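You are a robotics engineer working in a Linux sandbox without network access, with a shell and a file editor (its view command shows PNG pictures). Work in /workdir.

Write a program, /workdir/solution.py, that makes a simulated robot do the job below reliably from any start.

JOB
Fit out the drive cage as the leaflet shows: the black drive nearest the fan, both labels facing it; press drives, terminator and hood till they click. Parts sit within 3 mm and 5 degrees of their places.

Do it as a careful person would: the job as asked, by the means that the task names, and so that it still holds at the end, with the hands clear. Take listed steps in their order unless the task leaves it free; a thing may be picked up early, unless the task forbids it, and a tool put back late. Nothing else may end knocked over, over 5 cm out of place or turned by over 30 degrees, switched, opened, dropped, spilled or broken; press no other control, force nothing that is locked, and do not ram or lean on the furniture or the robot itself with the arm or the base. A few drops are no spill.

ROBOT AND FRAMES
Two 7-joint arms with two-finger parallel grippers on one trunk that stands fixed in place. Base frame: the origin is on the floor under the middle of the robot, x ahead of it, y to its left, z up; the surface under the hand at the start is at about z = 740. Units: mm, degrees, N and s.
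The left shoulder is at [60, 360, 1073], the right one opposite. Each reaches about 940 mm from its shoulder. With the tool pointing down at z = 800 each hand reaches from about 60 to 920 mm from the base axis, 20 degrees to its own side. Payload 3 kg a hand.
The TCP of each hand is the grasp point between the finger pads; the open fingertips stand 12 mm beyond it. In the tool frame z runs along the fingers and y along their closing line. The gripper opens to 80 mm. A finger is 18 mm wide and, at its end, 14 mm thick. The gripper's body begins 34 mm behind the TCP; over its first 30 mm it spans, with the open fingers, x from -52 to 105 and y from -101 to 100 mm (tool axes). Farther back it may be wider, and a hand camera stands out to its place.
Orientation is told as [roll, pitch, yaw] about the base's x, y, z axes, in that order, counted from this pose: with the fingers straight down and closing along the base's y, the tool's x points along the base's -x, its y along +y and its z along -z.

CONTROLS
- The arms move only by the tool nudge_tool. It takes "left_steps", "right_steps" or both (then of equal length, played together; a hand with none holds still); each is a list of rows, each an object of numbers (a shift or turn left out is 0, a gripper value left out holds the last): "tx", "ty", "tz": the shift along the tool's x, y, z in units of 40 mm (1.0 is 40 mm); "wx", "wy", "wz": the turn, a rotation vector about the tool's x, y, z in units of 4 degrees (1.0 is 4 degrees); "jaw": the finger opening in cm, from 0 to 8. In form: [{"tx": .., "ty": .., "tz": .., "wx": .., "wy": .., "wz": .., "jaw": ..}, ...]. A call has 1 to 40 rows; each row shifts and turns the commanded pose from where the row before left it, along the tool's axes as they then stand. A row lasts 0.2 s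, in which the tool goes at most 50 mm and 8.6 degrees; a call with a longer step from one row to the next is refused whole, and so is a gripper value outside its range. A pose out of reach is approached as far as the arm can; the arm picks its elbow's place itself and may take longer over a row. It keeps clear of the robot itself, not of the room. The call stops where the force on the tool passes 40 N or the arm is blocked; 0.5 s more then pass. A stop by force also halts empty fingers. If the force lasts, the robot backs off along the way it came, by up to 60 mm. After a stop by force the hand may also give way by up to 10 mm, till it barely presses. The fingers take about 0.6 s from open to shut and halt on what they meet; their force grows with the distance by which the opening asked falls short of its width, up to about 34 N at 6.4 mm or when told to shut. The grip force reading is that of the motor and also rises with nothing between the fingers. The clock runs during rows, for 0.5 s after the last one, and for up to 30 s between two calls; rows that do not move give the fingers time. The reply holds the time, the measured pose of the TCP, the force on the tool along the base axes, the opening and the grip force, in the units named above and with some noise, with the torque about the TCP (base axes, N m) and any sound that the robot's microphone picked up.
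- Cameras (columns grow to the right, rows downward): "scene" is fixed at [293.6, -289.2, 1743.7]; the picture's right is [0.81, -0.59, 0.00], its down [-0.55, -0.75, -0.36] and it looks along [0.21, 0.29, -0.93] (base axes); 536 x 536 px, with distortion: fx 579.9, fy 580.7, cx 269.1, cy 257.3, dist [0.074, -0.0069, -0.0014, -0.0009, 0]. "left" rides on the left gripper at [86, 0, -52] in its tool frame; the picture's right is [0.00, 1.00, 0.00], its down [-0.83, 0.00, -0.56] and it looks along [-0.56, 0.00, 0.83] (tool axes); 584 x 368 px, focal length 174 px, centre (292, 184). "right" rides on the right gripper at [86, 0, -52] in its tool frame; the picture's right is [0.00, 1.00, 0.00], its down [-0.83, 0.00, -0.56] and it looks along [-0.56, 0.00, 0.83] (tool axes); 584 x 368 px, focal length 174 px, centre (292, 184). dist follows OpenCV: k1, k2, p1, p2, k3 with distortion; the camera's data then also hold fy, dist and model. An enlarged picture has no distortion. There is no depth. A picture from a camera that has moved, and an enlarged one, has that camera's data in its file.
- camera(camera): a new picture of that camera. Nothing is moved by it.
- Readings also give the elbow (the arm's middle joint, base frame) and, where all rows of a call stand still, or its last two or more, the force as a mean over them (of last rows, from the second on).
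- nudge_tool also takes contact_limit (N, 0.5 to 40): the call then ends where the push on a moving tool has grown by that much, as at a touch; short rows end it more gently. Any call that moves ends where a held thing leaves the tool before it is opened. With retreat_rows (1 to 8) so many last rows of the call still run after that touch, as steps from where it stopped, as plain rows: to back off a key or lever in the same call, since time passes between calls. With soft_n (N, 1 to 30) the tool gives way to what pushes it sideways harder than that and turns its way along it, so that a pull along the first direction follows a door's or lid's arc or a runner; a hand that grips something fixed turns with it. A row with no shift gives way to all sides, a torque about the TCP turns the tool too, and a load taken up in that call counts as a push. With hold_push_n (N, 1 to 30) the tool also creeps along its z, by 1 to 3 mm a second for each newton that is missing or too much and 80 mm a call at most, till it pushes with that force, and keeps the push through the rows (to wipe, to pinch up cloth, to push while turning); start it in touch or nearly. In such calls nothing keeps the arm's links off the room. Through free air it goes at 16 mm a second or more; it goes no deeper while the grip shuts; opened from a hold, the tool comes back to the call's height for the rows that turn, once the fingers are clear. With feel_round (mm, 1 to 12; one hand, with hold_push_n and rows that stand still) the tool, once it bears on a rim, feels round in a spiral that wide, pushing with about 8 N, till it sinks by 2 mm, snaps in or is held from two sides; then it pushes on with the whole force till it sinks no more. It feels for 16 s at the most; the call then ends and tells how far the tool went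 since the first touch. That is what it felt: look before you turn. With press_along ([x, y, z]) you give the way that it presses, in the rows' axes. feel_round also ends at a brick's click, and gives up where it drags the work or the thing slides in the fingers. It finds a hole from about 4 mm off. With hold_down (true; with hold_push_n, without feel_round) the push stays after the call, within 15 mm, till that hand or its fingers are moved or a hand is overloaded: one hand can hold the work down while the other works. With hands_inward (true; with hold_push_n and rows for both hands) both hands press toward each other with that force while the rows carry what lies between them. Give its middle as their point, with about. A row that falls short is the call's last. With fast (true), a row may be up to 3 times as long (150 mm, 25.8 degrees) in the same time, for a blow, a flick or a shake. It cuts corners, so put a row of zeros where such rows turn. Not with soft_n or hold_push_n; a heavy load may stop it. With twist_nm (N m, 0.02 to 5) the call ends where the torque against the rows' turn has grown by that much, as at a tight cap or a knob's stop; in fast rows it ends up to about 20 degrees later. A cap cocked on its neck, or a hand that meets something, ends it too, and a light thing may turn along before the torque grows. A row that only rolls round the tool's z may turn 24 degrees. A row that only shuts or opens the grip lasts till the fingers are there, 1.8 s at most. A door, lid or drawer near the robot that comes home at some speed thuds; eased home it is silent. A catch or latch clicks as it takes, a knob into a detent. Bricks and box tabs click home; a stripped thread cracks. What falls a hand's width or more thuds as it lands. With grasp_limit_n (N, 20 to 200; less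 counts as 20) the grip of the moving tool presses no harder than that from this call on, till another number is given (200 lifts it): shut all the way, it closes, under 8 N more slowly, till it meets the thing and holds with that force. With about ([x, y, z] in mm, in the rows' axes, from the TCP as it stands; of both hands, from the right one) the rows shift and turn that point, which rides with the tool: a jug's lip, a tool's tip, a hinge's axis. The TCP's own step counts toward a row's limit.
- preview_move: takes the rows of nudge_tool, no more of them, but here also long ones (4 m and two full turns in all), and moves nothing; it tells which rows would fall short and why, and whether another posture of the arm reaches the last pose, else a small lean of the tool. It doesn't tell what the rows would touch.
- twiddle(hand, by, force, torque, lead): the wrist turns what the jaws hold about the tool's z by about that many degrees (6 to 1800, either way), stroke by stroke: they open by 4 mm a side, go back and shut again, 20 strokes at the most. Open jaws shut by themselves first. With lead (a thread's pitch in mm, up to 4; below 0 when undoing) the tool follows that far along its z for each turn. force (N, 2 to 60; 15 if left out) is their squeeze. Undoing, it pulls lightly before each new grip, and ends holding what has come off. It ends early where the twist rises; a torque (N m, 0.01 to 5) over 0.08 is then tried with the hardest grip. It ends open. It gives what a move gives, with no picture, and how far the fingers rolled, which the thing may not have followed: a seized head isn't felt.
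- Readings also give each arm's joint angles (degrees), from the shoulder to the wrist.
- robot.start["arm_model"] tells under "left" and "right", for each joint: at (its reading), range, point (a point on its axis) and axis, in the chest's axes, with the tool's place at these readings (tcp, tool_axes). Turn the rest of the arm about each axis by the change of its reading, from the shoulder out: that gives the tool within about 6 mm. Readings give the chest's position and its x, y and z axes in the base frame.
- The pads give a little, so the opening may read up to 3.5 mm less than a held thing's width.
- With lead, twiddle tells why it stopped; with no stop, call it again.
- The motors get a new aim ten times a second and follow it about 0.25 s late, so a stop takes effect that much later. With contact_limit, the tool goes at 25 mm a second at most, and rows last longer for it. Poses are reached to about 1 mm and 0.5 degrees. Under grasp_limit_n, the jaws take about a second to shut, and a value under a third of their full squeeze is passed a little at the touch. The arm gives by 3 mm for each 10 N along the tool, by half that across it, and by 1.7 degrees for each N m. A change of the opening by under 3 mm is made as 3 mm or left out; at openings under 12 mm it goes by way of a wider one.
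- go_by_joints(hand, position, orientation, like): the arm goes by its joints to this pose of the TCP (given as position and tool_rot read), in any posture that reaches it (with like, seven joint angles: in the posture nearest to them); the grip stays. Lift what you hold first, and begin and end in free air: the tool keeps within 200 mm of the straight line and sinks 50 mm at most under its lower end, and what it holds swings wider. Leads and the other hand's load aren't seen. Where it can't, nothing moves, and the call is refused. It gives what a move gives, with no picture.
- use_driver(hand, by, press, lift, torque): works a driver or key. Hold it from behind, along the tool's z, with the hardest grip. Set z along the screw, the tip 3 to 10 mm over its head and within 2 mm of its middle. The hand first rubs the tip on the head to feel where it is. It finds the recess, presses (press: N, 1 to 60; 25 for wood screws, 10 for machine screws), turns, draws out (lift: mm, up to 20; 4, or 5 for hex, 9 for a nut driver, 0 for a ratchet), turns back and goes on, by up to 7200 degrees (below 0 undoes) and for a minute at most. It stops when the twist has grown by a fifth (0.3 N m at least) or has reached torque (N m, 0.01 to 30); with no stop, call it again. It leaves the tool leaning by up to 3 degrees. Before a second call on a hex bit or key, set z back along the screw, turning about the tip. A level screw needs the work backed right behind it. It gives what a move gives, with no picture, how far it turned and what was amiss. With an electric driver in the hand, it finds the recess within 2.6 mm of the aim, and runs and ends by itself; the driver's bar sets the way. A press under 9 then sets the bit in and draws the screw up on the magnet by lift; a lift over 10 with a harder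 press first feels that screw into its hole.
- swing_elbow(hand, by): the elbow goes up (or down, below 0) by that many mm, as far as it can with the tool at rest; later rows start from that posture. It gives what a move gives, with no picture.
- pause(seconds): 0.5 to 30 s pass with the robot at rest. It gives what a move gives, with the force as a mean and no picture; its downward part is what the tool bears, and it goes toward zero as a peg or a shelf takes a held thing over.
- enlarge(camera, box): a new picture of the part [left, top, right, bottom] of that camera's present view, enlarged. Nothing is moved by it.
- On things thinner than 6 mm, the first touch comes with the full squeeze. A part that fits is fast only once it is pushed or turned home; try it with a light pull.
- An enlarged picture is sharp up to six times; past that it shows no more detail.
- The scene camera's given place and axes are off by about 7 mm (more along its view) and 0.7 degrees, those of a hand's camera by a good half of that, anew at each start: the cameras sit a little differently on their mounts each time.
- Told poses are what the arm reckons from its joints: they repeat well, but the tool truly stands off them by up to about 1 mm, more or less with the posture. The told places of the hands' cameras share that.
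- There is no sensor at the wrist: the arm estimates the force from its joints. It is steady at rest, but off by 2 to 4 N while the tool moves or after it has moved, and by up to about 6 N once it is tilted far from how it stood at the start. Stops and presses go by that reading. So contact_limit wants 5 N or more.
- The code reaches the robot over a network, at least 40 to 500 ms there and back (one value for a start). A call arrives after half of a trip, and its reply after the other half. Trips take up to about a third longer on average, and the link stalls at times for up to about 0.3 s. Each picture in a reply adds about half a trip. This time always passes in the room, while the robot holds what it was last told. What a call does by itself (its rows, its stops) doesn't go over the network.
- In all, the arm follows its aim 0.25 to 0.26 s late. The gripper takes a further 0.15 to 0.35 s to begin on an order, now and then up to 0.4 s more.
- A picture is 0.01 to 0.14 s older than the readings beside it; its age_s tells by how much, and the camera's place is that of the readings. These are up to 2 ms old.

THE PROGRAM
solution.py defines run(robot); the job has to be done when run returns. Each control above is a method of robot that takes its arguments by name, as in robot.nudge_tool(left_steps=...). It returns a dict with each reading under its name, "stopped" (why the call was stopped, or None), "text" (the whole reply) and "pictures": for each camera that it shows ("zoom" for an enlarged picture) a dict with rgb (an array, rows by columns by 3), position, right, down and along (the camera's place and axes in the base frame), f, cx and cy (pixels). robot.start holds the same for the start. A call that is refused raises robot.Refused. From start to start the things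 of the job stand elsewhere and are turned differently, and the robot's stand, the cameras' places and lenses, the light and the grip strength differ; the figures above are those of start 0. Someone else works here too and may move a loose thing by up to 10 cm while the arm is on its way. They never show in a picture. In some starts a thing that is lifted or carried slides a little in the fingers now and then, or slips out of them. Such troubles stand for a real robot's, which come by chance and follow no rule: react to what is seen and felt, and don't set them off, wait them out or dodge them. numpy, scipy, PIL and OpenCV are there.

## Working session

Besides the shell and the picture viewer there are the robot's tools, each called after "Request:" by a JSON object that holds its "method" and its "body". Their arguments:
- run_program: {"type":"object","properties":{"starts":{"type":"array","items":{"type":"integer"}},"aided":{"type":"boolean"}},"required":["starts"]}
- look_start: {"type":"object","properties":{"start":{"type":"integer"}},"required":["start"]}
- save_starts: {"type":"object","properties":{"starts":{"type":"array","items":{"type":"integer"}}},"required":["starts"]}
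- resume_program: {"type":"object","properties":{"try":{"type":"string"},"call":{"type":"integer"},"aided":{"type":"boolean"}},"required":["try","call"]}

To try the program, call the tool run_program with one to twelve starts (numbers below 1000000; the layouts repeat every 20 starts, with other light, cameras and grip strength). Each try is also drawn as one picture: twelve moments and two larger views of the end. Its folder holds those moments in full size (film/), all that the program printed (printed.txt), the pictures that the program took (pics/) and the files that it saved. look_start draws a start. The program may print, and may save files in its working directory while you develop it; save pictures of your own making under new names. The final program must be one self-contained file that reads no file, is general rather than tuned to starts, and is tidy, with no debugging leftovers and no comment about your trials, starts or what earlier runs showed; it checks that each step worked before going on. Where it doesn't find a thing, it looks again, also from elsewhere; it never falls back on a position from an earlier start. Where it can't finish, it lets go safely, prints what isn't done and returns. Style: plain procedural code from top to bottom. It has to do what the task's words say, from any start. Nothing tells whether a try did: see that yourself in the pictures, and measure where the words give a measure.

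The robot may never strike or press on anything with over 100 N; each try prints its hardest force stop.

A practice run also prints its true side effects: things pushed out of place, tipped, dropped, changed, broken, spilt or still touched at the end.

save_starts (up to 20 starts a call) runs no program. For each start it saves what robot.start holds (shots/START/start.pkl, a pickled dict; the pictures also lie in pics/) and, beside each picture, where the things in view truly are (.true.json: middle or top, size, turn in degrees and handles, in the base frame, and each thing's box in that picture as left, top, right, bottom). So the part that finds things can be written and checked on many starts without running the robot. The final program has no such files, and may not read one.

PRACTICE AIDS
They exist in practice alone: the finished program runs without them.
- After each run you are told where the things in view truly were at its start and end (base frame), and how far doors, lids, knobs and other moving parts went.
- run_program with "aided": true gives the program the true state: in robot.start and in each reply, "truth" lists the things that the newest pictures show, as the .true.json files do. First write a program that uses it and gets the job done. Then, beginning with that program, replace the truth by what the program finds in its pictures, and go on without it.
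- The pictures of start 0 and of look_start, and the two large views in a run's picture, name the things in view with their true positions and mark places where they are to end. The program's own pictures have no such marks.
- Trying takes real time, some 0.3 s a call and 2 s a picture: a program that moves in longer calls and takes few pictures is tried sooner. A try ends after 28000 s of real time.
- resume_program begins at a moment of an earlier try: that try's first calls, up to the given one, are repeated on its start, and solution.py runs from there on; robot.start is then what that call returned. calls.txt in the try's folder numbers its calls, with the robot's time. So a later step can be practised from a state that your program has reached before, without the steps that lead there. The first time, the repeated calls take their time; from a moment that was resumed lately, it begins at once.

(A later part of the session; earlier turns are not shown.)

View /workdir/v/m.png

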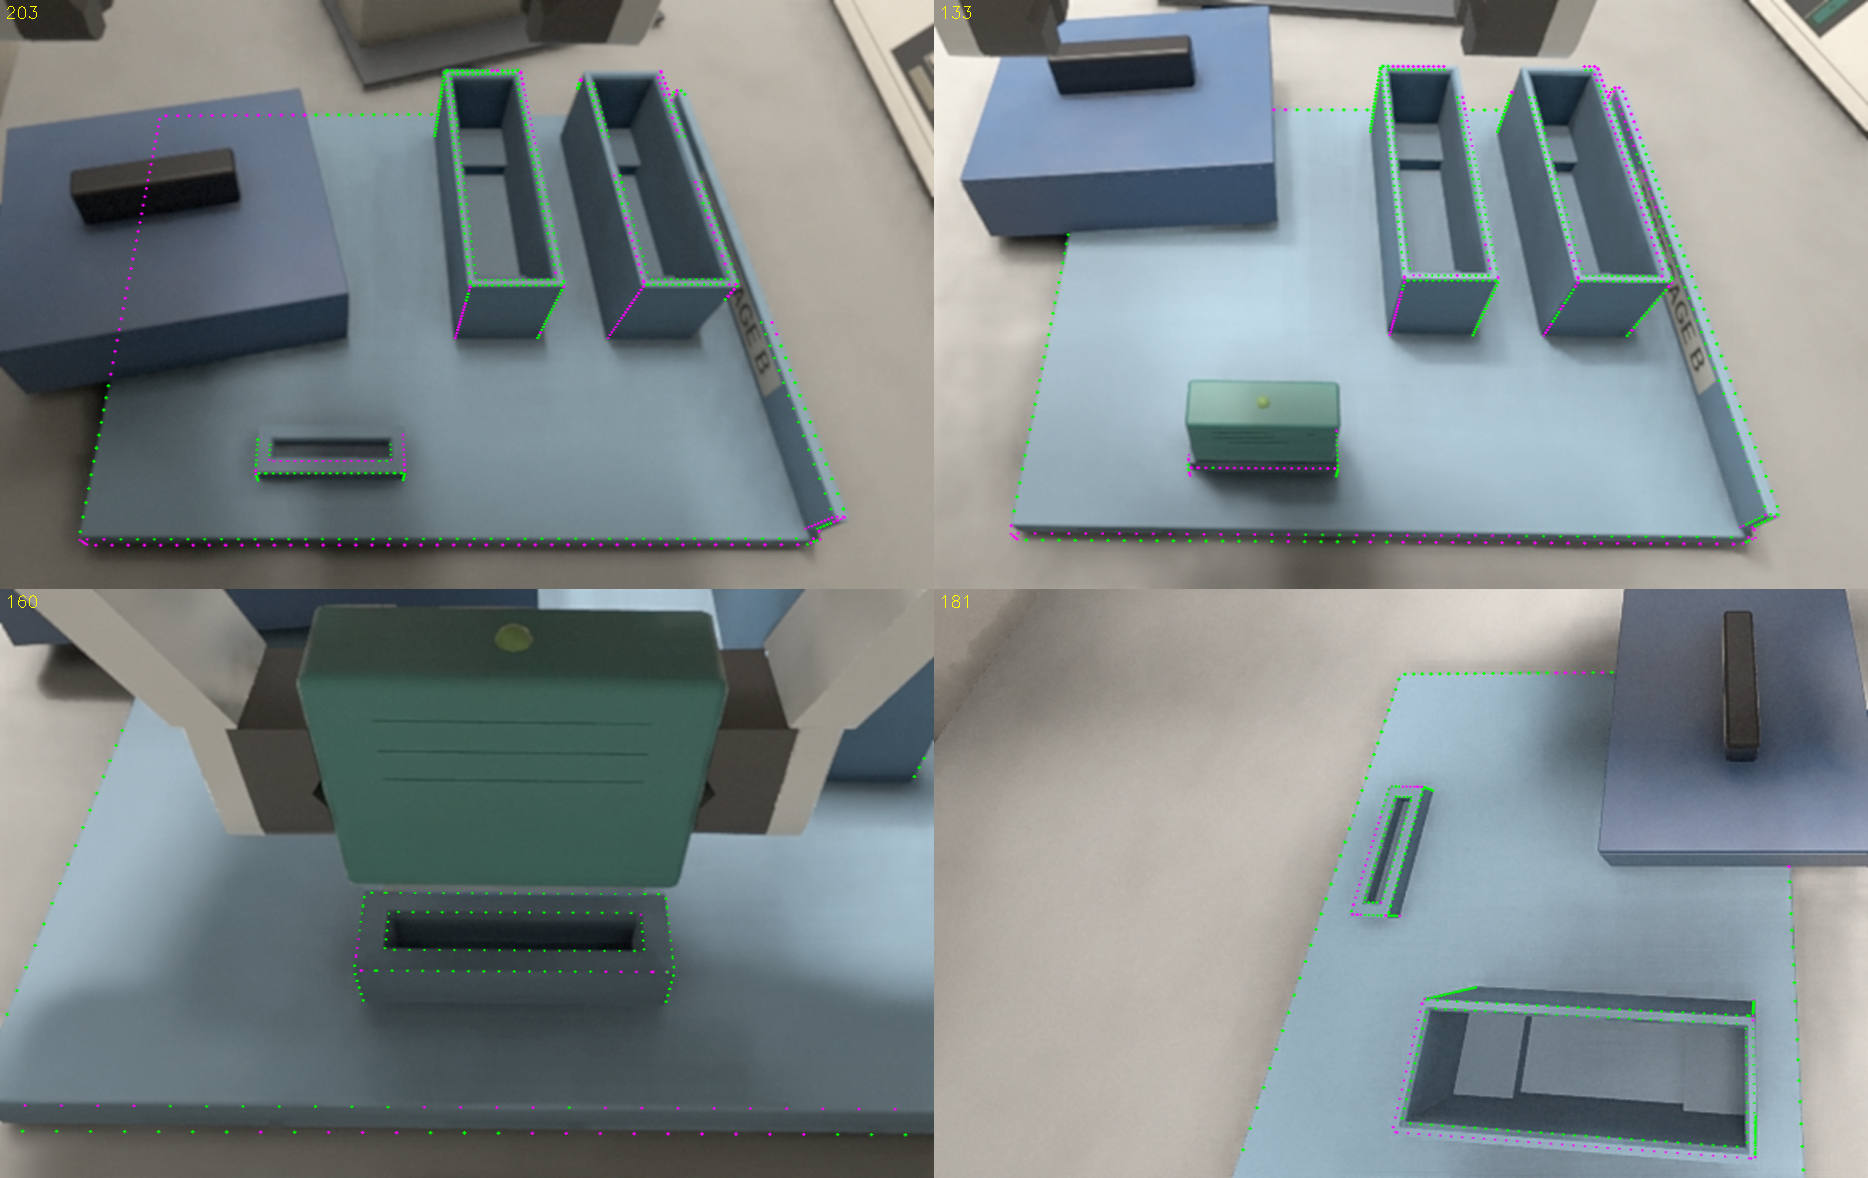

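```bash
cd /workdir && ls && wc -l p*.py && cat p1_shapes.py
```

```text
__pycache__
build.py
crop.py
debug.py
dev.py
fit1.py
fit2.py
fit3.py
fit4.py
geo.py
hooks.py
lg.py
main.py
models.py
mont.py
ov.py
p1_shapes.py
p2_vision.py
p3_motion.py
p4_plan.py
p5_job.py
pics
rp.py
runs
shots
solution.py
start0
t.py
tp.py
tp2.py
tp3.py
truth.py
tv.py
tv2.py
tv3.py
v
x1.pkl
x2.pkl
x3.pkl
x4.pkl
  246 p1_shapes.py
  192 p2_vision.py
  210 p3_motion.py
  215 p4_plan.py
  249 p5_job.py
 1112 total
"""Fit out the drive cage: rails, silver drive, black drive, fan, filter, terminator, hood.

Every thing is a small set of bevelled blocks. Its pose is found by laying the edges of these blocks on the
edges in the hand cameras' pictures. Poses are 4 x 4 matrices in the base frame; units are mm, degrees and N.
"""
import functools
import itertools

import cv2
import numpy as np
from scipy.optimize import least_squares, linear_sum_assignment
from scipy.spatial.transform import Rotation

# ---------------------------------------------------------------------------------------------- poses


def frame(at=(0, 0, 0), angles=(0, 0, 0)):
    pose = np.eye(4)
    pose[:3, :3] = Rotation.from_euler("xyz", angles, degrees=True).as_matrix()
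    pose[:3, 3] = at
    return pose


def twist(step):
    """The pose for a shift and a rotation vector."""
    pose = frame(step[:3])
    pose[:3, :3] = Rotation.from_rotvec(step[3:], degrees=True).as_matrix()
    return pose


def untwist(pose):
    return np.r_[pose[:3, 3], Rotation.from_matrix(pose[:3, :3]).as_rotvec(degrees=True)]


def raised(pose, by):
    return frame((0, 0, by)) @ pose


def carry(pose, points):
    return np.asarray(points, float) @ pose[:3, :3].T + pose[:3, 3]


def unit(vectors):
    return vectors / np.maximum(np.linalg.norm(vectors, axis=-1, keepdims=True), 1e-9)


def wrap(angle):
    return (angle + 180) % 360 - 180


def heading(pose):
    return np.degrees(np.arctan2(pose[1, 0], pose[0, 0]))


inv = np.linalg.inv
DOWN = frame(angles=(0, 180, 0))

# --------------------------------------------------------------------------------------------- shapes

TABLE = 740.0
GREY, SLATE, CREAM, WHITE = (175, 175, 175), (85, 85, 90), (190, 186, 165), (210, 207, 195)
GREEN, STEEL, ORANGE, BLACK = (60, 85, 68), (105, 135, 155), (150, 78, 42), (50, 50, 51)
SILVER, TEAL, NAVY, PAPER = (185, 185, 185), (75, 145, 130), (85, 110, 155), (235, 232, 225)


def block(x, y, z, colour, bevel=(0, 0, 0, 0), rise=0):
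    """A box; over its top `rise` mm the sides at x[0], x[1], y[0] and y[1] draw in by `bevel`."""
    inset = [*(bevel[:2] if x[0] < x[1] else bevel[1::-1]), *(bevel[2:] if y[0] < y[1] else bevel[:1:-1])]
    body = [[*sorted(x), *sorted(y), z[0], z[1] - rise, 0, 0, 0, 0, *colour]]
    return body + ([[*sorted(x), *sorted(y), z[1] - rise, z[1], *inset, *colour]] if rise else [])


def slab(size, z, colour, at=(0, 0)):
    return block(at[0] + np.array([-.5, .5]) * size[0], at[1] + np.array([-.5, .5]) * size[1], z, colour)


def walls(outer, inner, z, colour, at=(0, 0), bevel=0, rise=0):
    (x, y), (a, b), (c, d) = at, np.divide(outer, 2), np.divide(inner, 2)
    blocks = []
    for s in (-1, 1):
        blocks += block((x + s * c, x + s * a), (y - b, y + b), z, colour, (0, bevel, bevel, bevel), rise)
        blocks += block((x - a, x + a), (y + s * d, y + s * b), z, colour, (bevel, bevel, 0, bevel), rise)
    return blocks


def cage_blocks():
    """The origin is on the table under the middle of the drive well; the fan is towards -y."""
    blocks = slab((220, 178), (0, 6), SLATE, (25, -32)) + slab((111.2, 94), (6, 12), GREEN)
    blocks += walls((117.3, 100), (111.2, 93.8), (6, 144.9), CREAM, bevel=1.3, rise=2)
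    blocks += walls((124.2, 107), (116, 99), (133.8, 136.8), CREAM)
    for bay in (-25, 25):
        blocks += walls((64.7, 25.7), (47, 8), (12, 19.2), SLATE, (0, bay + 5.2))
        for s, t in itertools.product((-1, 1), (-1, 1)):
            blocks += block((s * 44.5, s * 55.6), (bay + t * 16.9, bay + t * 19.7), (12, 143.9), SLATE,
                            (0, 0, 1.2, 0), 2)
            blocks += block((s * 44.5, s * 47), (bay + t * 14.4, bay + t * 16.9), (12, 143.9), SLATE,
                            (0, 1.2, 0, 0), 2)
    for s in (-1, 1):
        blocks += block((s * 40.4, s * 43.6), (-50, -93.3), (6, 109.7), SLATE, (1.25, 0, 0, 0), 2)
        for y, bevel in (((-50, -54.6), (0, 1.25)), ((-80.3, -83.5), (1, 1)), ((-90.1, -93.3), (1.25, 0))):
            blocks += block((s * 35.6, s * 40.4), y, (44.7, 109.7), SLATE, (0, 0, *bevel), 2)
    blocks += block((-40.4, 40.4), (-93.3, -50), (39, 44.7), SLATE)
    blocks += slab((26, 61.8), (6, 11.5), GREEN, (108.2, -87))
    blocks += walls((14.7, 48.9), (8, 42.2), (11.5, 21.5), WHITE, (108.2, -87))
    return blocks + slab((70.3, 13.2), (6, 6.3), WHITE, (0, -108)) + slab((44.2, 8.2), (6, 6.3), WHITE, (108.2, -46.9))


def rail_holder_blocks():
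    blocks = slab((210, 180), (0, 9.5), STEEL) + block((-102, 102), (85, 89), (9.5, 26.5), STEEL)
    for x in (-78, -26, 26, 78):
        blocks += walls((14.8, 39.8), (10.4, 35.2), (9.5, 43.6), STEEL, (x, 37.7))
    blocks += walls((87, 32), (82.6, 27.4), (9.5, 23.6), STEEL, (-52, -50.3))
    return blocks + walls((87, 13), (82.6, 8.4), (9.5, 31.4), STEEL, (52, -50.3))


def drive_holder_blocks():
    blocks = slab((200, 250), (0, 9.5), STEEL) + block((-97, 97), (120, 124), (9.5, 26.5), STEEL)
    for y in (25, 85):
        blocks += walls((109, 32.4), (104.6, 28), (9.5, 49.8), STEEL, (-30, y))
    return blocks + walls((16.4, 51), (8, 42), (9.5, 18.7), STEEL, (72.2, -40))


def rail_blocks():
    """The groove opens towards +x."""
    blocks = block((-4, 0), (-13.4, 13.4), (0, 146), ORANGE, (0, 2.2, 1.4, 1.4), 3.6)
    for s in (-1, 1):
        blocks += block((-4, 4), (s * 13.4, s * 16.5), (0, 127.8), ORANGE, (0, 0, 2, 0), 2.3)
    return blocks


def drive_blocks(colour):
    """The label faces -y; the plug hangs below the origin."""
    return (slab((101.6, 26), (0, 147), colour) + block((-39.1, 39.1), (-13.1, -13), (33.8, 134), PAPER)
            + slab((46, 7), (-7, 0), BLACK, (0, 5.2)))


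def filter_blocks():
    blocks = slab((80, 6), (0, 7), WHITE) + slab((80, 6), (73, 80), WHITE) + slab((29.6, 5.7), (80, 102), WHITE)
    for x, width in ((-36.5, 7), (-11, 2), (11, 2), (36.5, 7)):
        blocks += slab((width, 6), (7, 73), WHITE, (x, 0))
    return blocks + slab((66, 4), (7, 73), SLATE)


def solid(blocks):
    """The faces of the blocks as planes, and points along the edges that stand out, with their directions."""
    rows = np.array(blocks, float)
    corners = np.array([[(b[i] + k * (1 - 2 * i) * b[6 + i], b[2 + j] + k * (1 - 2 * j) * b[8 + j], b[4 + k])
                         for k, j, i in itertools.product((0, 1), repeat=3)] for b in rows])
    normals = np.zeros((len(rows), 6, 3))
    for side in range(6):
        normals[:, side, side // 2] = 2 * (side % 2) - 1
    normals[:, :4, 2] = rows[:, 6:10] / (rows[:, 5] - rows[:, 4])[:, None]
    normals = unit(normals)
    shape = dict(normals=normals, offsets=np.einsum("bfc,bkc->bfk", normals, corners).max(2), colours=rows[:, 10:],
                 low=corners.min((0, 1)), high=corners.max((0, 1)))
    points, along = [], []
    for box, (a, bit) in itertools.product(corners, itertools.product(range(8), (1, 2, 4))):
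        edge = box[a | bit] - box[a]
        length = np.linalg.norm(edge)
        if length > 1.2:
            count = max(1, int(length / (1.5 + length / 60)))
            points += [box[a] + edge * (i + .5) / count for i in range(count)]
            along += [edge / length] * count
    points, along = np.array(points), np.array(along)
    u = unit(np.cross(along, (.37, .51, .77)))
    buried = sum(distance(shape, points + .03 * (np.cos(a) * u + np.sin(a) * np.cross(along, u))) < 0
                 for a in np.arange(24) * np.pi / 12)
    return dict(shape, points=points[buried < 12], along=along[buried < 12])


def distance(shape, points):
    """About how far the points lie outside the shape."""
    above = shape["normals"].transpose(1, 0, 2) @ points.T - shape["offsets"].T[:, :, None]
    return above.max(0).min(0)


@functools.cache
def gripper(opening):
    """The hand with its camera and fingers, in the tool frame; all but the fingers with some room to spare."""
    blocks = (slab((54, 208), (-105, -33), GREY) + block((-57, -25), (-23, 23), (-83, -42), GREY)
              + block((25, 80), (-9, 9), (-108, -67), GREY) + block((69, 113), (-19, 19), (-91, -46), GREY)
              + slab((100, 100), (-250, -105), GREY) + slab((64, 204), (-148, -105), GREY))
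    return solid(blocks + finger_blocks(opening, 0))


def finger_blocks(opening, margin):
    blocks = []
    for s in (-1, 1):
        pad = s * (opening / 2 - margin / 3)
        blocks += block((-9 - margin, 9 + margin), (pad, s * (opening / 2 + 14.5 + margin)), (-10, 12 + margin), BLACK)
        blocks += block((-10.5 - margin, 10.5 + margin), (pad + s * 6, s * (opening / 2 + 29 + margin)), (-36, -8), GREY,
                        (0, 0, 0, 13), 16)
    return blocks


SHAPES = {
    "cage": solid(cage_blocks()),
    "rail holder": solid(rail_holder_blocks()),
    "drive holder": solid(drive_holder_blocks()),
    "rail": solid(rail_blocks()),
    "silver drive": solid(drive_blocks(SILVER)),
    "black drive": solid(drive_blocks(BLACK)),
    "fan": solid(slab((80, 25), (0, 80), BLACK) + slab((29.4, 11.7), (80, 102), BLACK)),
    "filter": solid(filter_blocks()),
    "terminator": solid(slab((15, 47.4), (0, 30.3), TEAL) + slab((2, 40), (-8, 0), SILVER)),
    "hood": solid(walls((124, 106.8), (118, 100.8), (0, 32), NAVY) + slab((124, 106.8), (32, 34.5), NAVY)
                  + slab((56.7, 11.7), (34.5, 54), BLACK)),
}


STOCK = {
    "rail holder": {**{f"rail {i + 1}": frame((x, 37.7, 9.7), (0, 0, 180 * (x > 0)))
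                       for i, x in enumerate((-78, -26, 26, 78))},
                    "fan": frame((-52, -50.3, 9.6)), "filter": frame((52, -50.3, 9.6))},
    "drive holder": {"silver drive": frame((-30, 85, 18)), "black drive": frame((-30, 25, 18)),
                     "terminator": frame((72.2, -40, 20.4)), "hood": frame((-30, -65, 9.6))},
}


def joined(pieces):
    """One shape made of several, each with its pose."""
    normals = [shape["normals"] @ pose[:3, :3].T for shape, pose in pieces]
    points = np.concatenate([carry(pose, shape["points"]) for shape, pose in pieces])
    return dict(normals=np.concatenate(normals), points=points, low=points.min(0), high=points.max(0),
                offsets=np.concatenate([shape["offsets"] + n @ pose[:3, 3] for n, (shape, pose) in zip(normals, pieces)]),
                along=np.concatenate([shape["along"] @ pose[:3, :3].T for shape, pose in pieces]),
                colours=np.concatenate([shape["colours"] for shape, _ in pieces]))


def kind(name):
    return name.rstrip(" 1234")


def shape_of(name):
    return SHAPES[kind(name)]


def standing(pose, height=TABLE):
    """The pose, set upright at this height."""
    return frame((*pose[:2, 3], height), (0, 0, heading(pose)))


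def outline(name, pose):
    """The corners of the box round a thing."""
    return carry(pose, list(itertools.product(*zip(shape_of(name)["low"], shape_of(name)["high"]))))
```

```bash
cd /workdir && cat p2_vision.py
```

```text
# --------------------------------------------------------------------------------------------- vision


def tint(colours):
    return np.log((colours[..., ::2] + 14) / (colours[..., 1:2] + 14))


def prepare(shot, pose, screen):
    """A picture with its gradients. `screen` lists the shapes, with poses, that ride in front of the camera."""
    image = cv2.GaussianBlur(shot["rgb"].astype(np.float32), (0, 0), .8)
    slopes = [cv2.Sobel(image, -1, *axis, scale=1 / 8) for axis in ((1, 0), (0, 1))]
    grain = np.percentile(np.sqrt((slopes[0] ** 2 + slopes[1] ** 2).mean(2)), 35)
    faint = .008 * cv2.GaussianBlur(image.mean(2), (0, 0), 2) + 1.7 * np.float32(grain) + .1
    return dict(rgb=shot["rgb"], slopes=slopes, faint=faint, tint=tint(image), pose=pose, screen=screen, f=shot["f"],
                centre=np.array([shot["cx"], shot["cy"]]) - .5, size=np.array(shot["rgb"].shape[1::-1]))


def project(picture, points):
    local = carry(inv(picture["pose"]), points)
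    return picture["centre"] + picture["f"] * local[..., :2] / np.maximum(local[..., 2:], 1)


def sample(image, pixels):
    return cv2.remap(image, pixels.astype(np.float32), None, cv2.INTER_LINEAR, borderMode=cv2.BORDER_CONSTANT)


def cast(scene, origin, rays):
    """How far each ray goes into the scene, and the colour and normal of the face that it meets."""
    depth, face = np.full(len(rays), np.inf), np.full((len(rays), 6), np.nan)
    for shape, pose in scene:
        middle = carry(pose, (shape["low"] + shape["high"]) / 2) - origin
        radius = np.linalg.norm(shape["high"] - shape["low"]) / 2
        near = np.flatnonzero(np.linalg.norm(np.cross(rays, middle), axis=1) < radius)
        normals = shape["normals"] @ pose[:3, :3].T
        gap = (shape["offsets"] + normals @ (pose[:3, 3] - origin)).astype(np.float32)
        slope = (normals @ rays[near].T + 1e-9).astype(np.float32)
        length = gap[:, :, None] / slope
        entries = np.where(slope < 0, length, 0)
        enter, leave = entries.max(1), np.where(slope < 0, np.inf, length).min(1)
        enter[(enter > leave) | (enter <= 0)] = np.inf
        hit = np.flatnonzero(enter.min(0) < depth[near])
        first = enter[:, hit].argmin(0)
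        depth[near[hit]] = enter[first, hit]
        face[near[hit]] = np.c_[shape["colours"][first], normals[first, entries[first, :, hit].argmax(1)]]
    return depth, face


def edges_in(picture, shape, pose, scene):
    """The edge points that should show: place, pixel, normal in the picture, the colours on both sides, weight."""
    eye, scene = picture["pose"][:3, 3], scene + picture["screen"] + [(shape, pose)]
    points, along = carry(pose, shape["points"]), shape["along"] @ pose[:3, :3].T
    pixels = project(picture, points)
    tangent = project(picture, points + along) - pixels
    span = np.linalg.norm(points - eye, axis=1)
    square = np.minimum(np.linalg.norm(tangent, axis=1) * span / picture["f"], 1)
    keep = np.flatnonzero((np.abs(pixels - picture["size"] / 2) < picture["size"] / 2 - 4).all(1) & (square > .1))
    keep = keep[np.linspace(0, len(keep) - 1, min(len(keep), 2200)).astype(int)]
    keep = keep[cast(scene, eye, unit(points[keep] - eye))[0] > span[keep] - .3]
    normal = unit(tangent[keep]) @ [[0, 1], [-1, 0]]
    beside = (pixels[keep] + np.multiply.outer((-2, -.3, .3, 2), normal)).reshape(-1, 2)
    rays = unit(np.c_[(beside - picture["centre"]) / picture["f"], np.ones(len(beside))]) @ picture["pose"][:3, :3].T
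    faces = cast(scene, eye, rays)[1].reshape(4, len(keep), 6)
    change = (np.abs(np.diff(np.log(faces[..., :3] + 14), axis=0)).mean(2)
              + .2 * np.linalg.norm(np.diff(faces[..., 3:], axis=0), axis=2))
    own, crowd = np.nan_to_num(change[1], nan=.5) + .03, np.nan_to_num(change[::2]).sum(0)
    weight = square[keep] * np.clip(own / .5, .3, 1) * own / (own + 2 * crowd)
    return points[keep], pixels[keep], normal, faces[::3, :, :3], weight


def matches(picture, pixels, normal, colours, reach):
    """The clearest fitting edges of the picture across each point: their offsets in pixels and their strengths."""
    offsets = np.arange(-reach, reach + 1.)
    tangent = normal @ [[0, 1], [-1, 0]]
    spots = pixels[:, None] + offsets[:, None] * normal[:, None]
    gx, gy = (sum(sample(s, spots + k * tangent[:, None]) for k in (-1.5, 0, 1.5)) / 3 for s in picture["slopes"])
    across, along = (gx * v[:, :1, None] + gy * v[:, 1:, None] for v in (normal, tangent))
    size = np.sqrt((across ** 2).mean(2))
    clear = np.maximum(size - 1.5 * np.sqrt((along ** 2).mean(2)), 0) ** 2
    strength = clear / (clear + sample(picture["faint"], spots) ** 2 + 1e-6)
    step = np.nan_to_num((colours[1] - colours[0]) / (colours.mean((0, 2))[:, None] + 14))
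    agree = (unit(across) * unit(step)[:, None]).sum(2)
    strength *= 1 - np.clip(np.linalg.norm(step, axis=1, keepdims=True) - .7, 0, .7) * np.clip(.3 - agree, 0, 1)
    for side, wanted in zip((-2.5, 2.5), tint(colours)):
        miss = np.linalg.norm(sample(picture["tint"], spots + side * normal[:, None]) - wanted[:, None], axis=2)
        allowed = .3 + .3 * np.linalg.norm(wanted, axis=1, keepdims=True)
        strength *= .3 + .7 / (1 + np.nan_to_num(miss / allowed) ** 6)
    before, peak, after = size[:, :-2], size[:, 1:-1], size[:, 2:]
    strength = strength[:, 1:-1] * (peak > before) * (peak >= after)
    place = offsets[1:-1] + np.clip((after - before) / np.maximum(4 * peak - 2 * after - 2 * before, 1e-9), -.5, .5)
    best = np.argsort(-strength, axis=1)[:, :6]
    return np.take_along_axis(place, best, 1), np.take_along_axis(strength, best, 1)


def fit(shape, guess, pictures, scene, spread, axes=None):
    """Lay the shape's edges on those of the pictures; gives the pose and the share of edges found.

    `spread` is the doubt about the guess, as three shifts and three turns in the frame `axes`.
    """
    if axes is None:
        axes = guess @ frame((shape["low"] + shape["high"]) / 2)
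    spread, total, share = np.array(spread, float), np.zeros(6), 0
    for scale in (1, .2, .05):
        moved = [axes @ twist(total + nudge) @ inv(axes) for nudge in np.r_[np.zeros((1, 6)), np.diag(spread) / 100]]
        parts = []
        for picture in pictures:
            points, pixels, normal, colours, weight = edges_in(picture, shape, moved[0] @ guess, scene)
            if len(points):
                rate = np.stack([((project(picture, carry(m @ inv(moved[0]), points)) - pixels) * normal).sum(1) * 100
                                 for m in moved[1:]], 1)
                reach = int(np.clip(2.5 * scale * np.linalg.norm(rate, axis=1).max(), 7, 70))
                places, strengths = matches(picture, pixels, normal, colours, reach)
                grain = np.maximum(.3 * picture["f"] / np.linalg.norm(points - picture["pose"][:3, 3], axis=1), 1)
                parts.append((rate / grain[:, None], weight, places / grain[:, None], strengths))
        if sum(part[1].sum() for part in parts) < 6:
            return guess, 0
        change, share = best_change(*map(np.concatenate, zip(*parts)), total / spread, scale)
        total += change * spread
    return axes @ twist(total) @ inv(axes) @ guess, share


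def best_change(rate, weight, places, strengths, gone, scale):
    """The change of pose, in units of its doubt, that puts most points on edges: drawn by lot, then refined."""
    def agreement(changes, width, rows=slice(None)):
        miss = places[rows] - (changes @ rate[rows].T)[:, :, None]
        return strengths[rows] * np.exp(-.5 * (miss / width) ** 2), miss

    def share(changes, width, rows=slice(None)):
        return agreement(changes, width, rows)[0].max(2) @ weight[rows] / weight[rows].sum()

    # Points that alone pin down some direction count for more than those of a long edge.
    leverage = (rate @ inv((rate.T * weight) @ rate / weight.sum() + np.eye(6) / 20) * rate).sum(1)
    weight = weight * np.sqrt(leverage + .5)
    width = max(1.5, .18 * scale * np.linalg.norm(rate, axis=1).mean())
    changes = np.zeros((1, 6))
    if scale > .1:
        drawn = np.random.default_rng(0).normal(size=(int(2000 * scale), 6)) * scale
        merit = share(drawn, width, slice(None, None, 1 + len(rate) // 200))
        changes = np.r_[changes, drawn[np.argsort(-merit)[:int(4 + 16 * scale)]]]
    for width in np.r_[np.geomspace(width, 1, 8), .9, .9]:
        pull, miss = agreement(changes, width)
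        trust = pull * (weight * 120 / weight.sum() / width ** 2)[:, None] / (pull.sum(2, keepdims=True) + .2)
        normal = (rate.T * trust.sum(2)[:, None]) @ rate + np.eye(6)
        changes += np.linalg.solve(normal, ((trust * miss).sum(2) @ rate - changes - gone)[:, :, None])[:, :, 0]
    shares = share(changes, 1.2)
    best = np.argmax(shares - .003 * ((changes + gone) ** 2).sum(1))
    return changes[best], shares[best]


def search(shape, height, picture, around, radius, count):
    """Likely poses of an upright shape with its origin at this height, by its level edges as seen from above."""
    above = np.array([0, 0, 1e4])
    span = np.linalg.norm(shape["points"] - above, axis=1)
    top = np.flatnonzero((cast([(shape, np.eye(4))], above, unit(shape["points"] - above))[0] > span - 3)
                         & (np.abs(shape["along"][:, 2]) < .01))
    top = top[np.linspace(0, len(top) - 1, min(len(top), 200)).astype(int)]
    points, lengthwise = shape["points"][top], np.abs(shape["along"][top, 0]) > .5
    extent = np.linalg.norm(points[:, :2], axis=1).max()
    cell = np.clip(extent / 55, 1.2, 2.5)
    inner, rim = int(radius / cell), int(extent / cell) + 2
    grid = np.stack(np.meshgrid(*[np.arange(-inner - rim, inner + rim + 1) * cell] * 2), 2) + around[:2]
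    levels = np.round(points[:, 2] / 3).astype(int)
    layers = {}
    for level in set(levels):
        spots = project(picture, np.dstack([grid, np.full(grid.shape[:2], height + 3. * level)]))
        gx, gy = (sample(s, spots) for s in picture["slopes"])
        dx, dy = (gx * d[..., :1] + gy * d[..., 1:] for d in np.gradient(spots, axis=(1, 0)))
        turn, power = ((dx + 1j * dy) ** 2).sum(2), (gx ** 2 + gy ** 2).mean(2)
        clear = power / (power + 4 * sample(picture["faint"], spots) ** 2 + 1e-6)
        layers[level] = (clear * turn / (np.abs(turn) + 1e-12)).astype(np.complex64)
    found = []
    for yaw in np.arange(0, 360, 3):
        score, answers = np.zeros((2 * inner + 1,) * 2, np.float32), {}
        for level, layer in layers.items():
            aligned = (layer * np.complex64(np.exp(-2j * np.radians(yaw)))).real
            for flag in (False, True):
                answer = np.maximum(-aligned if flag else aligned, 0)
                answers[level, flag] = cv2.dilate(answer * answer * answer, np.ones((3, 3)))
        shifts = np.round(carry(frame(angles=(0, 0, yaw)), points)[:, :2] / cell).astype(int) + rim
        for (x, y), level, flag in zip(shifts, levels, lengthwise):
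            score += answers[level, flag][y:y + len(score), x:x + len(score)]
        score = cv2.GaussianBlur(score, (0, 0), .8)
        for y, x in np.argwhere((score == cv2.dilate(score, np.ones((9, 9)))) & (score > .7 * score.max())):
            found.append((score[y, x], yaw, *grid[y + rim, x + rim]))
    poses = []
    for _, yaw, x, y in sorted(found, reverse=True):
        if all(np.hypot(*(pose[:2, 3] - (x, y))) > 10 or abs(wrap(heading(pose) - yaw)) > 15 for pose in poses):
            poses.append(frame((x, y, height), (0, 0, yaw)))
        if len(poses) == count:
            break
    return poses
```

```bash
cd /workdir && cat p3_motion.py
```

```text
# --------------------------------------------------------------------------------------------- motion

NOW = {}  # the robot and its latest readings
ARMS = {"left": dict(side=1), "right": dict(side=-1)}
WORLD = {}  # the pose of each thing that is not in a hand
BASE = {}  # for each part, the holder or cage that it stands on
CLICKED = set()


class Trouble(Exception):
    """A step did not go as planned."""


def call(control, **arguments):
    try:
        reply = getattr(NOW["robot"], control)(**arguments)
    except NOW["robot"].Refused as refusal:
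        raise Trouble(f"{control} was refused: {refusal}") from refusal
    NOW.update(reply)
    NOW["clicks"] += any(sound in str(reply.get("heard")) for sound in ("snap", "click"))
    return reply


def tool(hand):
    return frame(NOW[hand + "_position"], NOW[hand + "_tool_rot"]) @ DOWN


def camera_pose(shot):
    pose = frame(shot["position"])
    pose[:3, :3] = Rotation.from_matrix(np.transpose([shot["right"], shot["down"], shot["along"]])).as_matrix()
    return pose


def wake(robot):
    NOW.update(robot.start, robot=robot, clicks=0)
    WORLD.clear()
    BASE.clear()
    CLICKED.clear()
    for hand, arm in ARMS.items():
        shot = robot.start["pictures"][hand]
        shoulder = NOW["chest position"] + np.dot(robot.start["arm_model"][hand]["point"][0], NOW["chest axes"])
        arm.update(aim=tool(hand), shoulder=shoulder, camera=inv(tool(hand)) @ camera_pose(shot), mount=np.eye(4),
                   lens={key: shot[key] for key in ("f", "cx", "cy")}, size=np.array(shot["rgb"].shape[1::-1]),
                   held=None, lost=None)


def posture(hand, pose):
    """The arm at this tool pose, elbow up: elbow, wrist, the span from shoulder to wrist and the last joint's angle."""
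    shoulder, axis = ARMS[hand]["shoulder"], pose[:3, 2]
    forearm = unit(pose[:3, 3] - shoulder)
    for _ in range(4):
        out = unit(forearm - axis * (forearm @ axis))
        wrist = pose[:3, 3] - 207 * axis - 88 * out
        span, way = np.linalg.norm(wrist - shoulder), unit(wrist - shoulder)
        near, up = (span ** 2 + 326.6 ** 2 - 392.8 ** 2) / (2 * span), unit((0, 0, 1) - way * way[2])
        elbow = shoulder + near * way + np.sqrt(max(326.6 ** 2 - near ** 2, 0)) * up
        forearm = unit(wrist - elbow - 82 * up)
    turn = -ARMS[hand]["side"] * np.degrees(np.arctan2(out @ pose[:3, 1], -out @ pose[:3, 0]))
    return elbow, wrist, span, wrap(turn + 45) - 45


def within_reach(hand, pose, span=706):
    """The pose, drawn level towards the shoulder as far as the arm needs."""
    for _ in range(3):
        inward = unit((ARMS[hand]["shoulder"] - pose[:3, 3]) * (1, 1, 0))
        pose = frame(inward * max(posture(hand, pose)[2] - span, 0)) @ pose
    return pose


def stance(hand, pose):
    """Position, roll, pitch and yaw, with the yaw counted within the wrist's range."""
    roll, pitch, yaw = Rotation.from_matrix((pose @ DOWN)[:3, :3]).as_euler("xyz", degrees=True)
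    x, y, _ = pose[:3, 3] - ARMS[hand]["shoulder"]
    middle = np.degrees(np.arctan2(y, x)) - 45 * ARMS[hand]["side"]
    return np.r_[pose[:3, 3], roll, pitch, middle + wrap(yaw - middle)]


def line(hand, start, goal, step=40, eased=True):
    """Poses one row apart from `start` to `goal`."""
    a, b = stance(hand, start), stance(hand, goal)
    rows = max(np.linalg.norm((b - a)[:3]) / step, np.abs(b - a)[3:].sum() / 7.5)
    count = int(rows) + (3 if eased and rows > .3 else 1)
    pace = np.minimum(np.minimum(np.arange(count) + 1, count - np.arange(count)), 3 if eased else 1) / 3
    return [frame(s[:3], s[3:]) @ DOWN for s in a + np.outer(np.cumsum(pace) / pace.sum(), b - a)]


def follow(hand, poses, jaw=None, **options):
    """Take the tool through poses that are one row apart; tells why it stopped, if it did."""
    arm = ARMS[hand]
    for first in range(0, len(poses), 40):
        batch = poses[first:first + 40]
        steps = [untwist(inv(a) @ b) / (40, 40, 40, 4, 4, 4) for a, b in zip([arm["aim"]] + batch, batch)]
        rows = [dict(zip(("tx", "ty", "tz", "wx", "wy", "wz"), step.tolist())) for step in steps]
        if jaw is not None:
            rows[0]["jaw"] = min(jaw / 10, 8)
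        stopped = call("nudge_tool", **{hand + "_steps": rows}, **options)["stopped"]
        arm["aim"] = tool(hand) if stopped else batch[-1]
        if arm["held"] and NOW[hand + "_width"] < arm["width"] - 2:
            name = arm["held"]
            WORLD[name] = WORLD[BASE[name]] @ arm["origin"]
            arm.update(held=None, lost=(name, tool(hand) @ arm["grip"]))
            raise Trouble(f"the {name} slipped out of the fingers")
        if stopped:
            return stopped
    return None


def glide(hand, poses, jaw=None):
    """A move through free air, which has to arrive."""
    stopped = follow(hand, poses, jaw)
    miss = untwist(inv(poses[-1]) @ tool(hand))
    if np.linalg.norm(miss[:3]) > 2.5 or np.linalg.norm(miss[3:]) > 1.5:
        ARMS[hand]["aim"] = tool(hand)
    if stopped or np.linalg.norm(miss[:3]) > 8 or np.linalg.norm(miss[3:]) > 4:
        raise Trouble(f"the {hand} arm did not arrive ({stopped or 'out of reach'})")


def move(hand, goal, step=40, jaw=None):
    glide(hand, line(hand, ARMS[hand]["aim"], goal, step), jaw)


def creep(hand, by, limit):
    """A move straight up or down, slowest near both ends, that ends at a push of `limit`; tells whether it did."""
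    start, way = ARMS[hand]["aim"], [0]
    while way[-1] < abs(by):
        way.append(min(way[-1] + (4.9 if 26 < way[-1] < abs(by) - 18 else 2.2), abs(by)))
    stopped = follow(hand, [raised(start, np.sign(by) * gone) for gone in way[1:]], contact_limit=limit)
    if "row's line" in str(stopped):
        ARMS[hand]["aim"] = raised(start, tool(hand)[2, 3] - start[2, 3])
    return bool(stopped)


def descend(hand, goal):
    """Level to above the goal, then down to it; nothing may be in the way."""
    drop = max(ARMS[hand]["aim"][2, 3] - goal[2, 3], 0)
    move(hand, raised(goal, drop), 15)
    if drop > 0 and creep(hand, -drop, 8):
        move(hand, raised(ARMS[hand]["aim"], 8))
        raise Trouble(f"the {hand} hand met something on its way down")


def settle(hand, goal, tip):
    """Bring the point `tip` of the tool frame onto its place at `goal`, by the running mean of the arm's misses."""
    for count in (1, 2, 3):
        miss = carry(goal, tip) - carry(tool(hand), tip)
        if np.linalg.norm(miss[:2]) < .4 and abs(miss[2]) < 1:
            return
        move(hand, frame(miss / max(count - .5, 1)) @ ARMS[hand]["aim"])


def jaws(hand, opening):
    follow(hand, [ARMS[hand]["aim"]], opening)
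    follow(hand, [ARMS[hand]["aim"]] * 2)
    return NOW[hand + "_width"]


def aloft(pose, load=None):
    """The pose, raised so that the hand and its load (name and grip) pass over all things."""
    points = gripper(80)["points"] if load is None else np.r_[gripper(80)["points"], outline(*load)]
    top = max([outline(name, place)[:, 2].max() for name, place in WORLD.items()] + [TABLE + 165])
    return raised(pose, max(top + 22 - carry(pose, points)[:, 2].min(), 0))


def load_of(hand):
    return (ARMS[hand]["held"], ARMS[hand]["grip"]) if ARMS[hand]["held"] else None


def travel(hand, goal, jaw=None):
    """Up and across to above the goal, with the other arm out of the way. Only empty fingers take the opening."""
    start, load = ARMS[hand]["aim"], load_of(hand)
    if not np.allclose(goal, parking(hand)):
        park("left" if hand == "right" else "right")
    up = within_reach(hand, aloft(start, load))
    rise = line(hand, start, up) if not np.allclose(start, up, atol=.5) else []
    across = []
    for pose in line(hand, up, aloft(goal, load), 36):
        across += line(hand, ([start] + rise + across)[-1], within_reach(hand, aloft(pose, load)), 48, False)
    if jaw is None or load:
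        glide(hand, rise + across)
    else:
        if rise:
            glide(hand, rise)
        glide(hand, across, jaw)


def parking(hand):
    side = ARMS[hand]["side"]
    return frame(ARMS[hand]["shoulder"] + (320, 140 * side, 77), (0, 0, 25 * side)) @ DOWN


def park(hand):
    if np.linalg.norm((ARMS[hand]["aim"] - parking(hand))[:3, 3]) > 20:
        travel(hand, parking(hand))


def clearance(hand, pose, opening, things):
    """The least gap between the hand or forearm at this pose and the table or the things."""
    body = gripper(opening)
    elbow, wrist = posture(hand, pose)[:2]
    forearm = wrist + np.outer(np.linspace(0, 1, 9), elbow - wrist)
    points = carry(pose, body["points"][::3])
    gap = min(points[:, 2].min(), forearm[:, 2].min() - 65) - TABLE
    for name, place in things.items():
        shape = shape_of(name)
        gap = min(gap, distance(shape, carry(inv(place), points)).min(),
                  distance(shape, carry(inv(place), forearm)).min() - 65,
                  distance(body, carry(inv(pose) @ place, shape["points"][::2])).min())
    return gap
```

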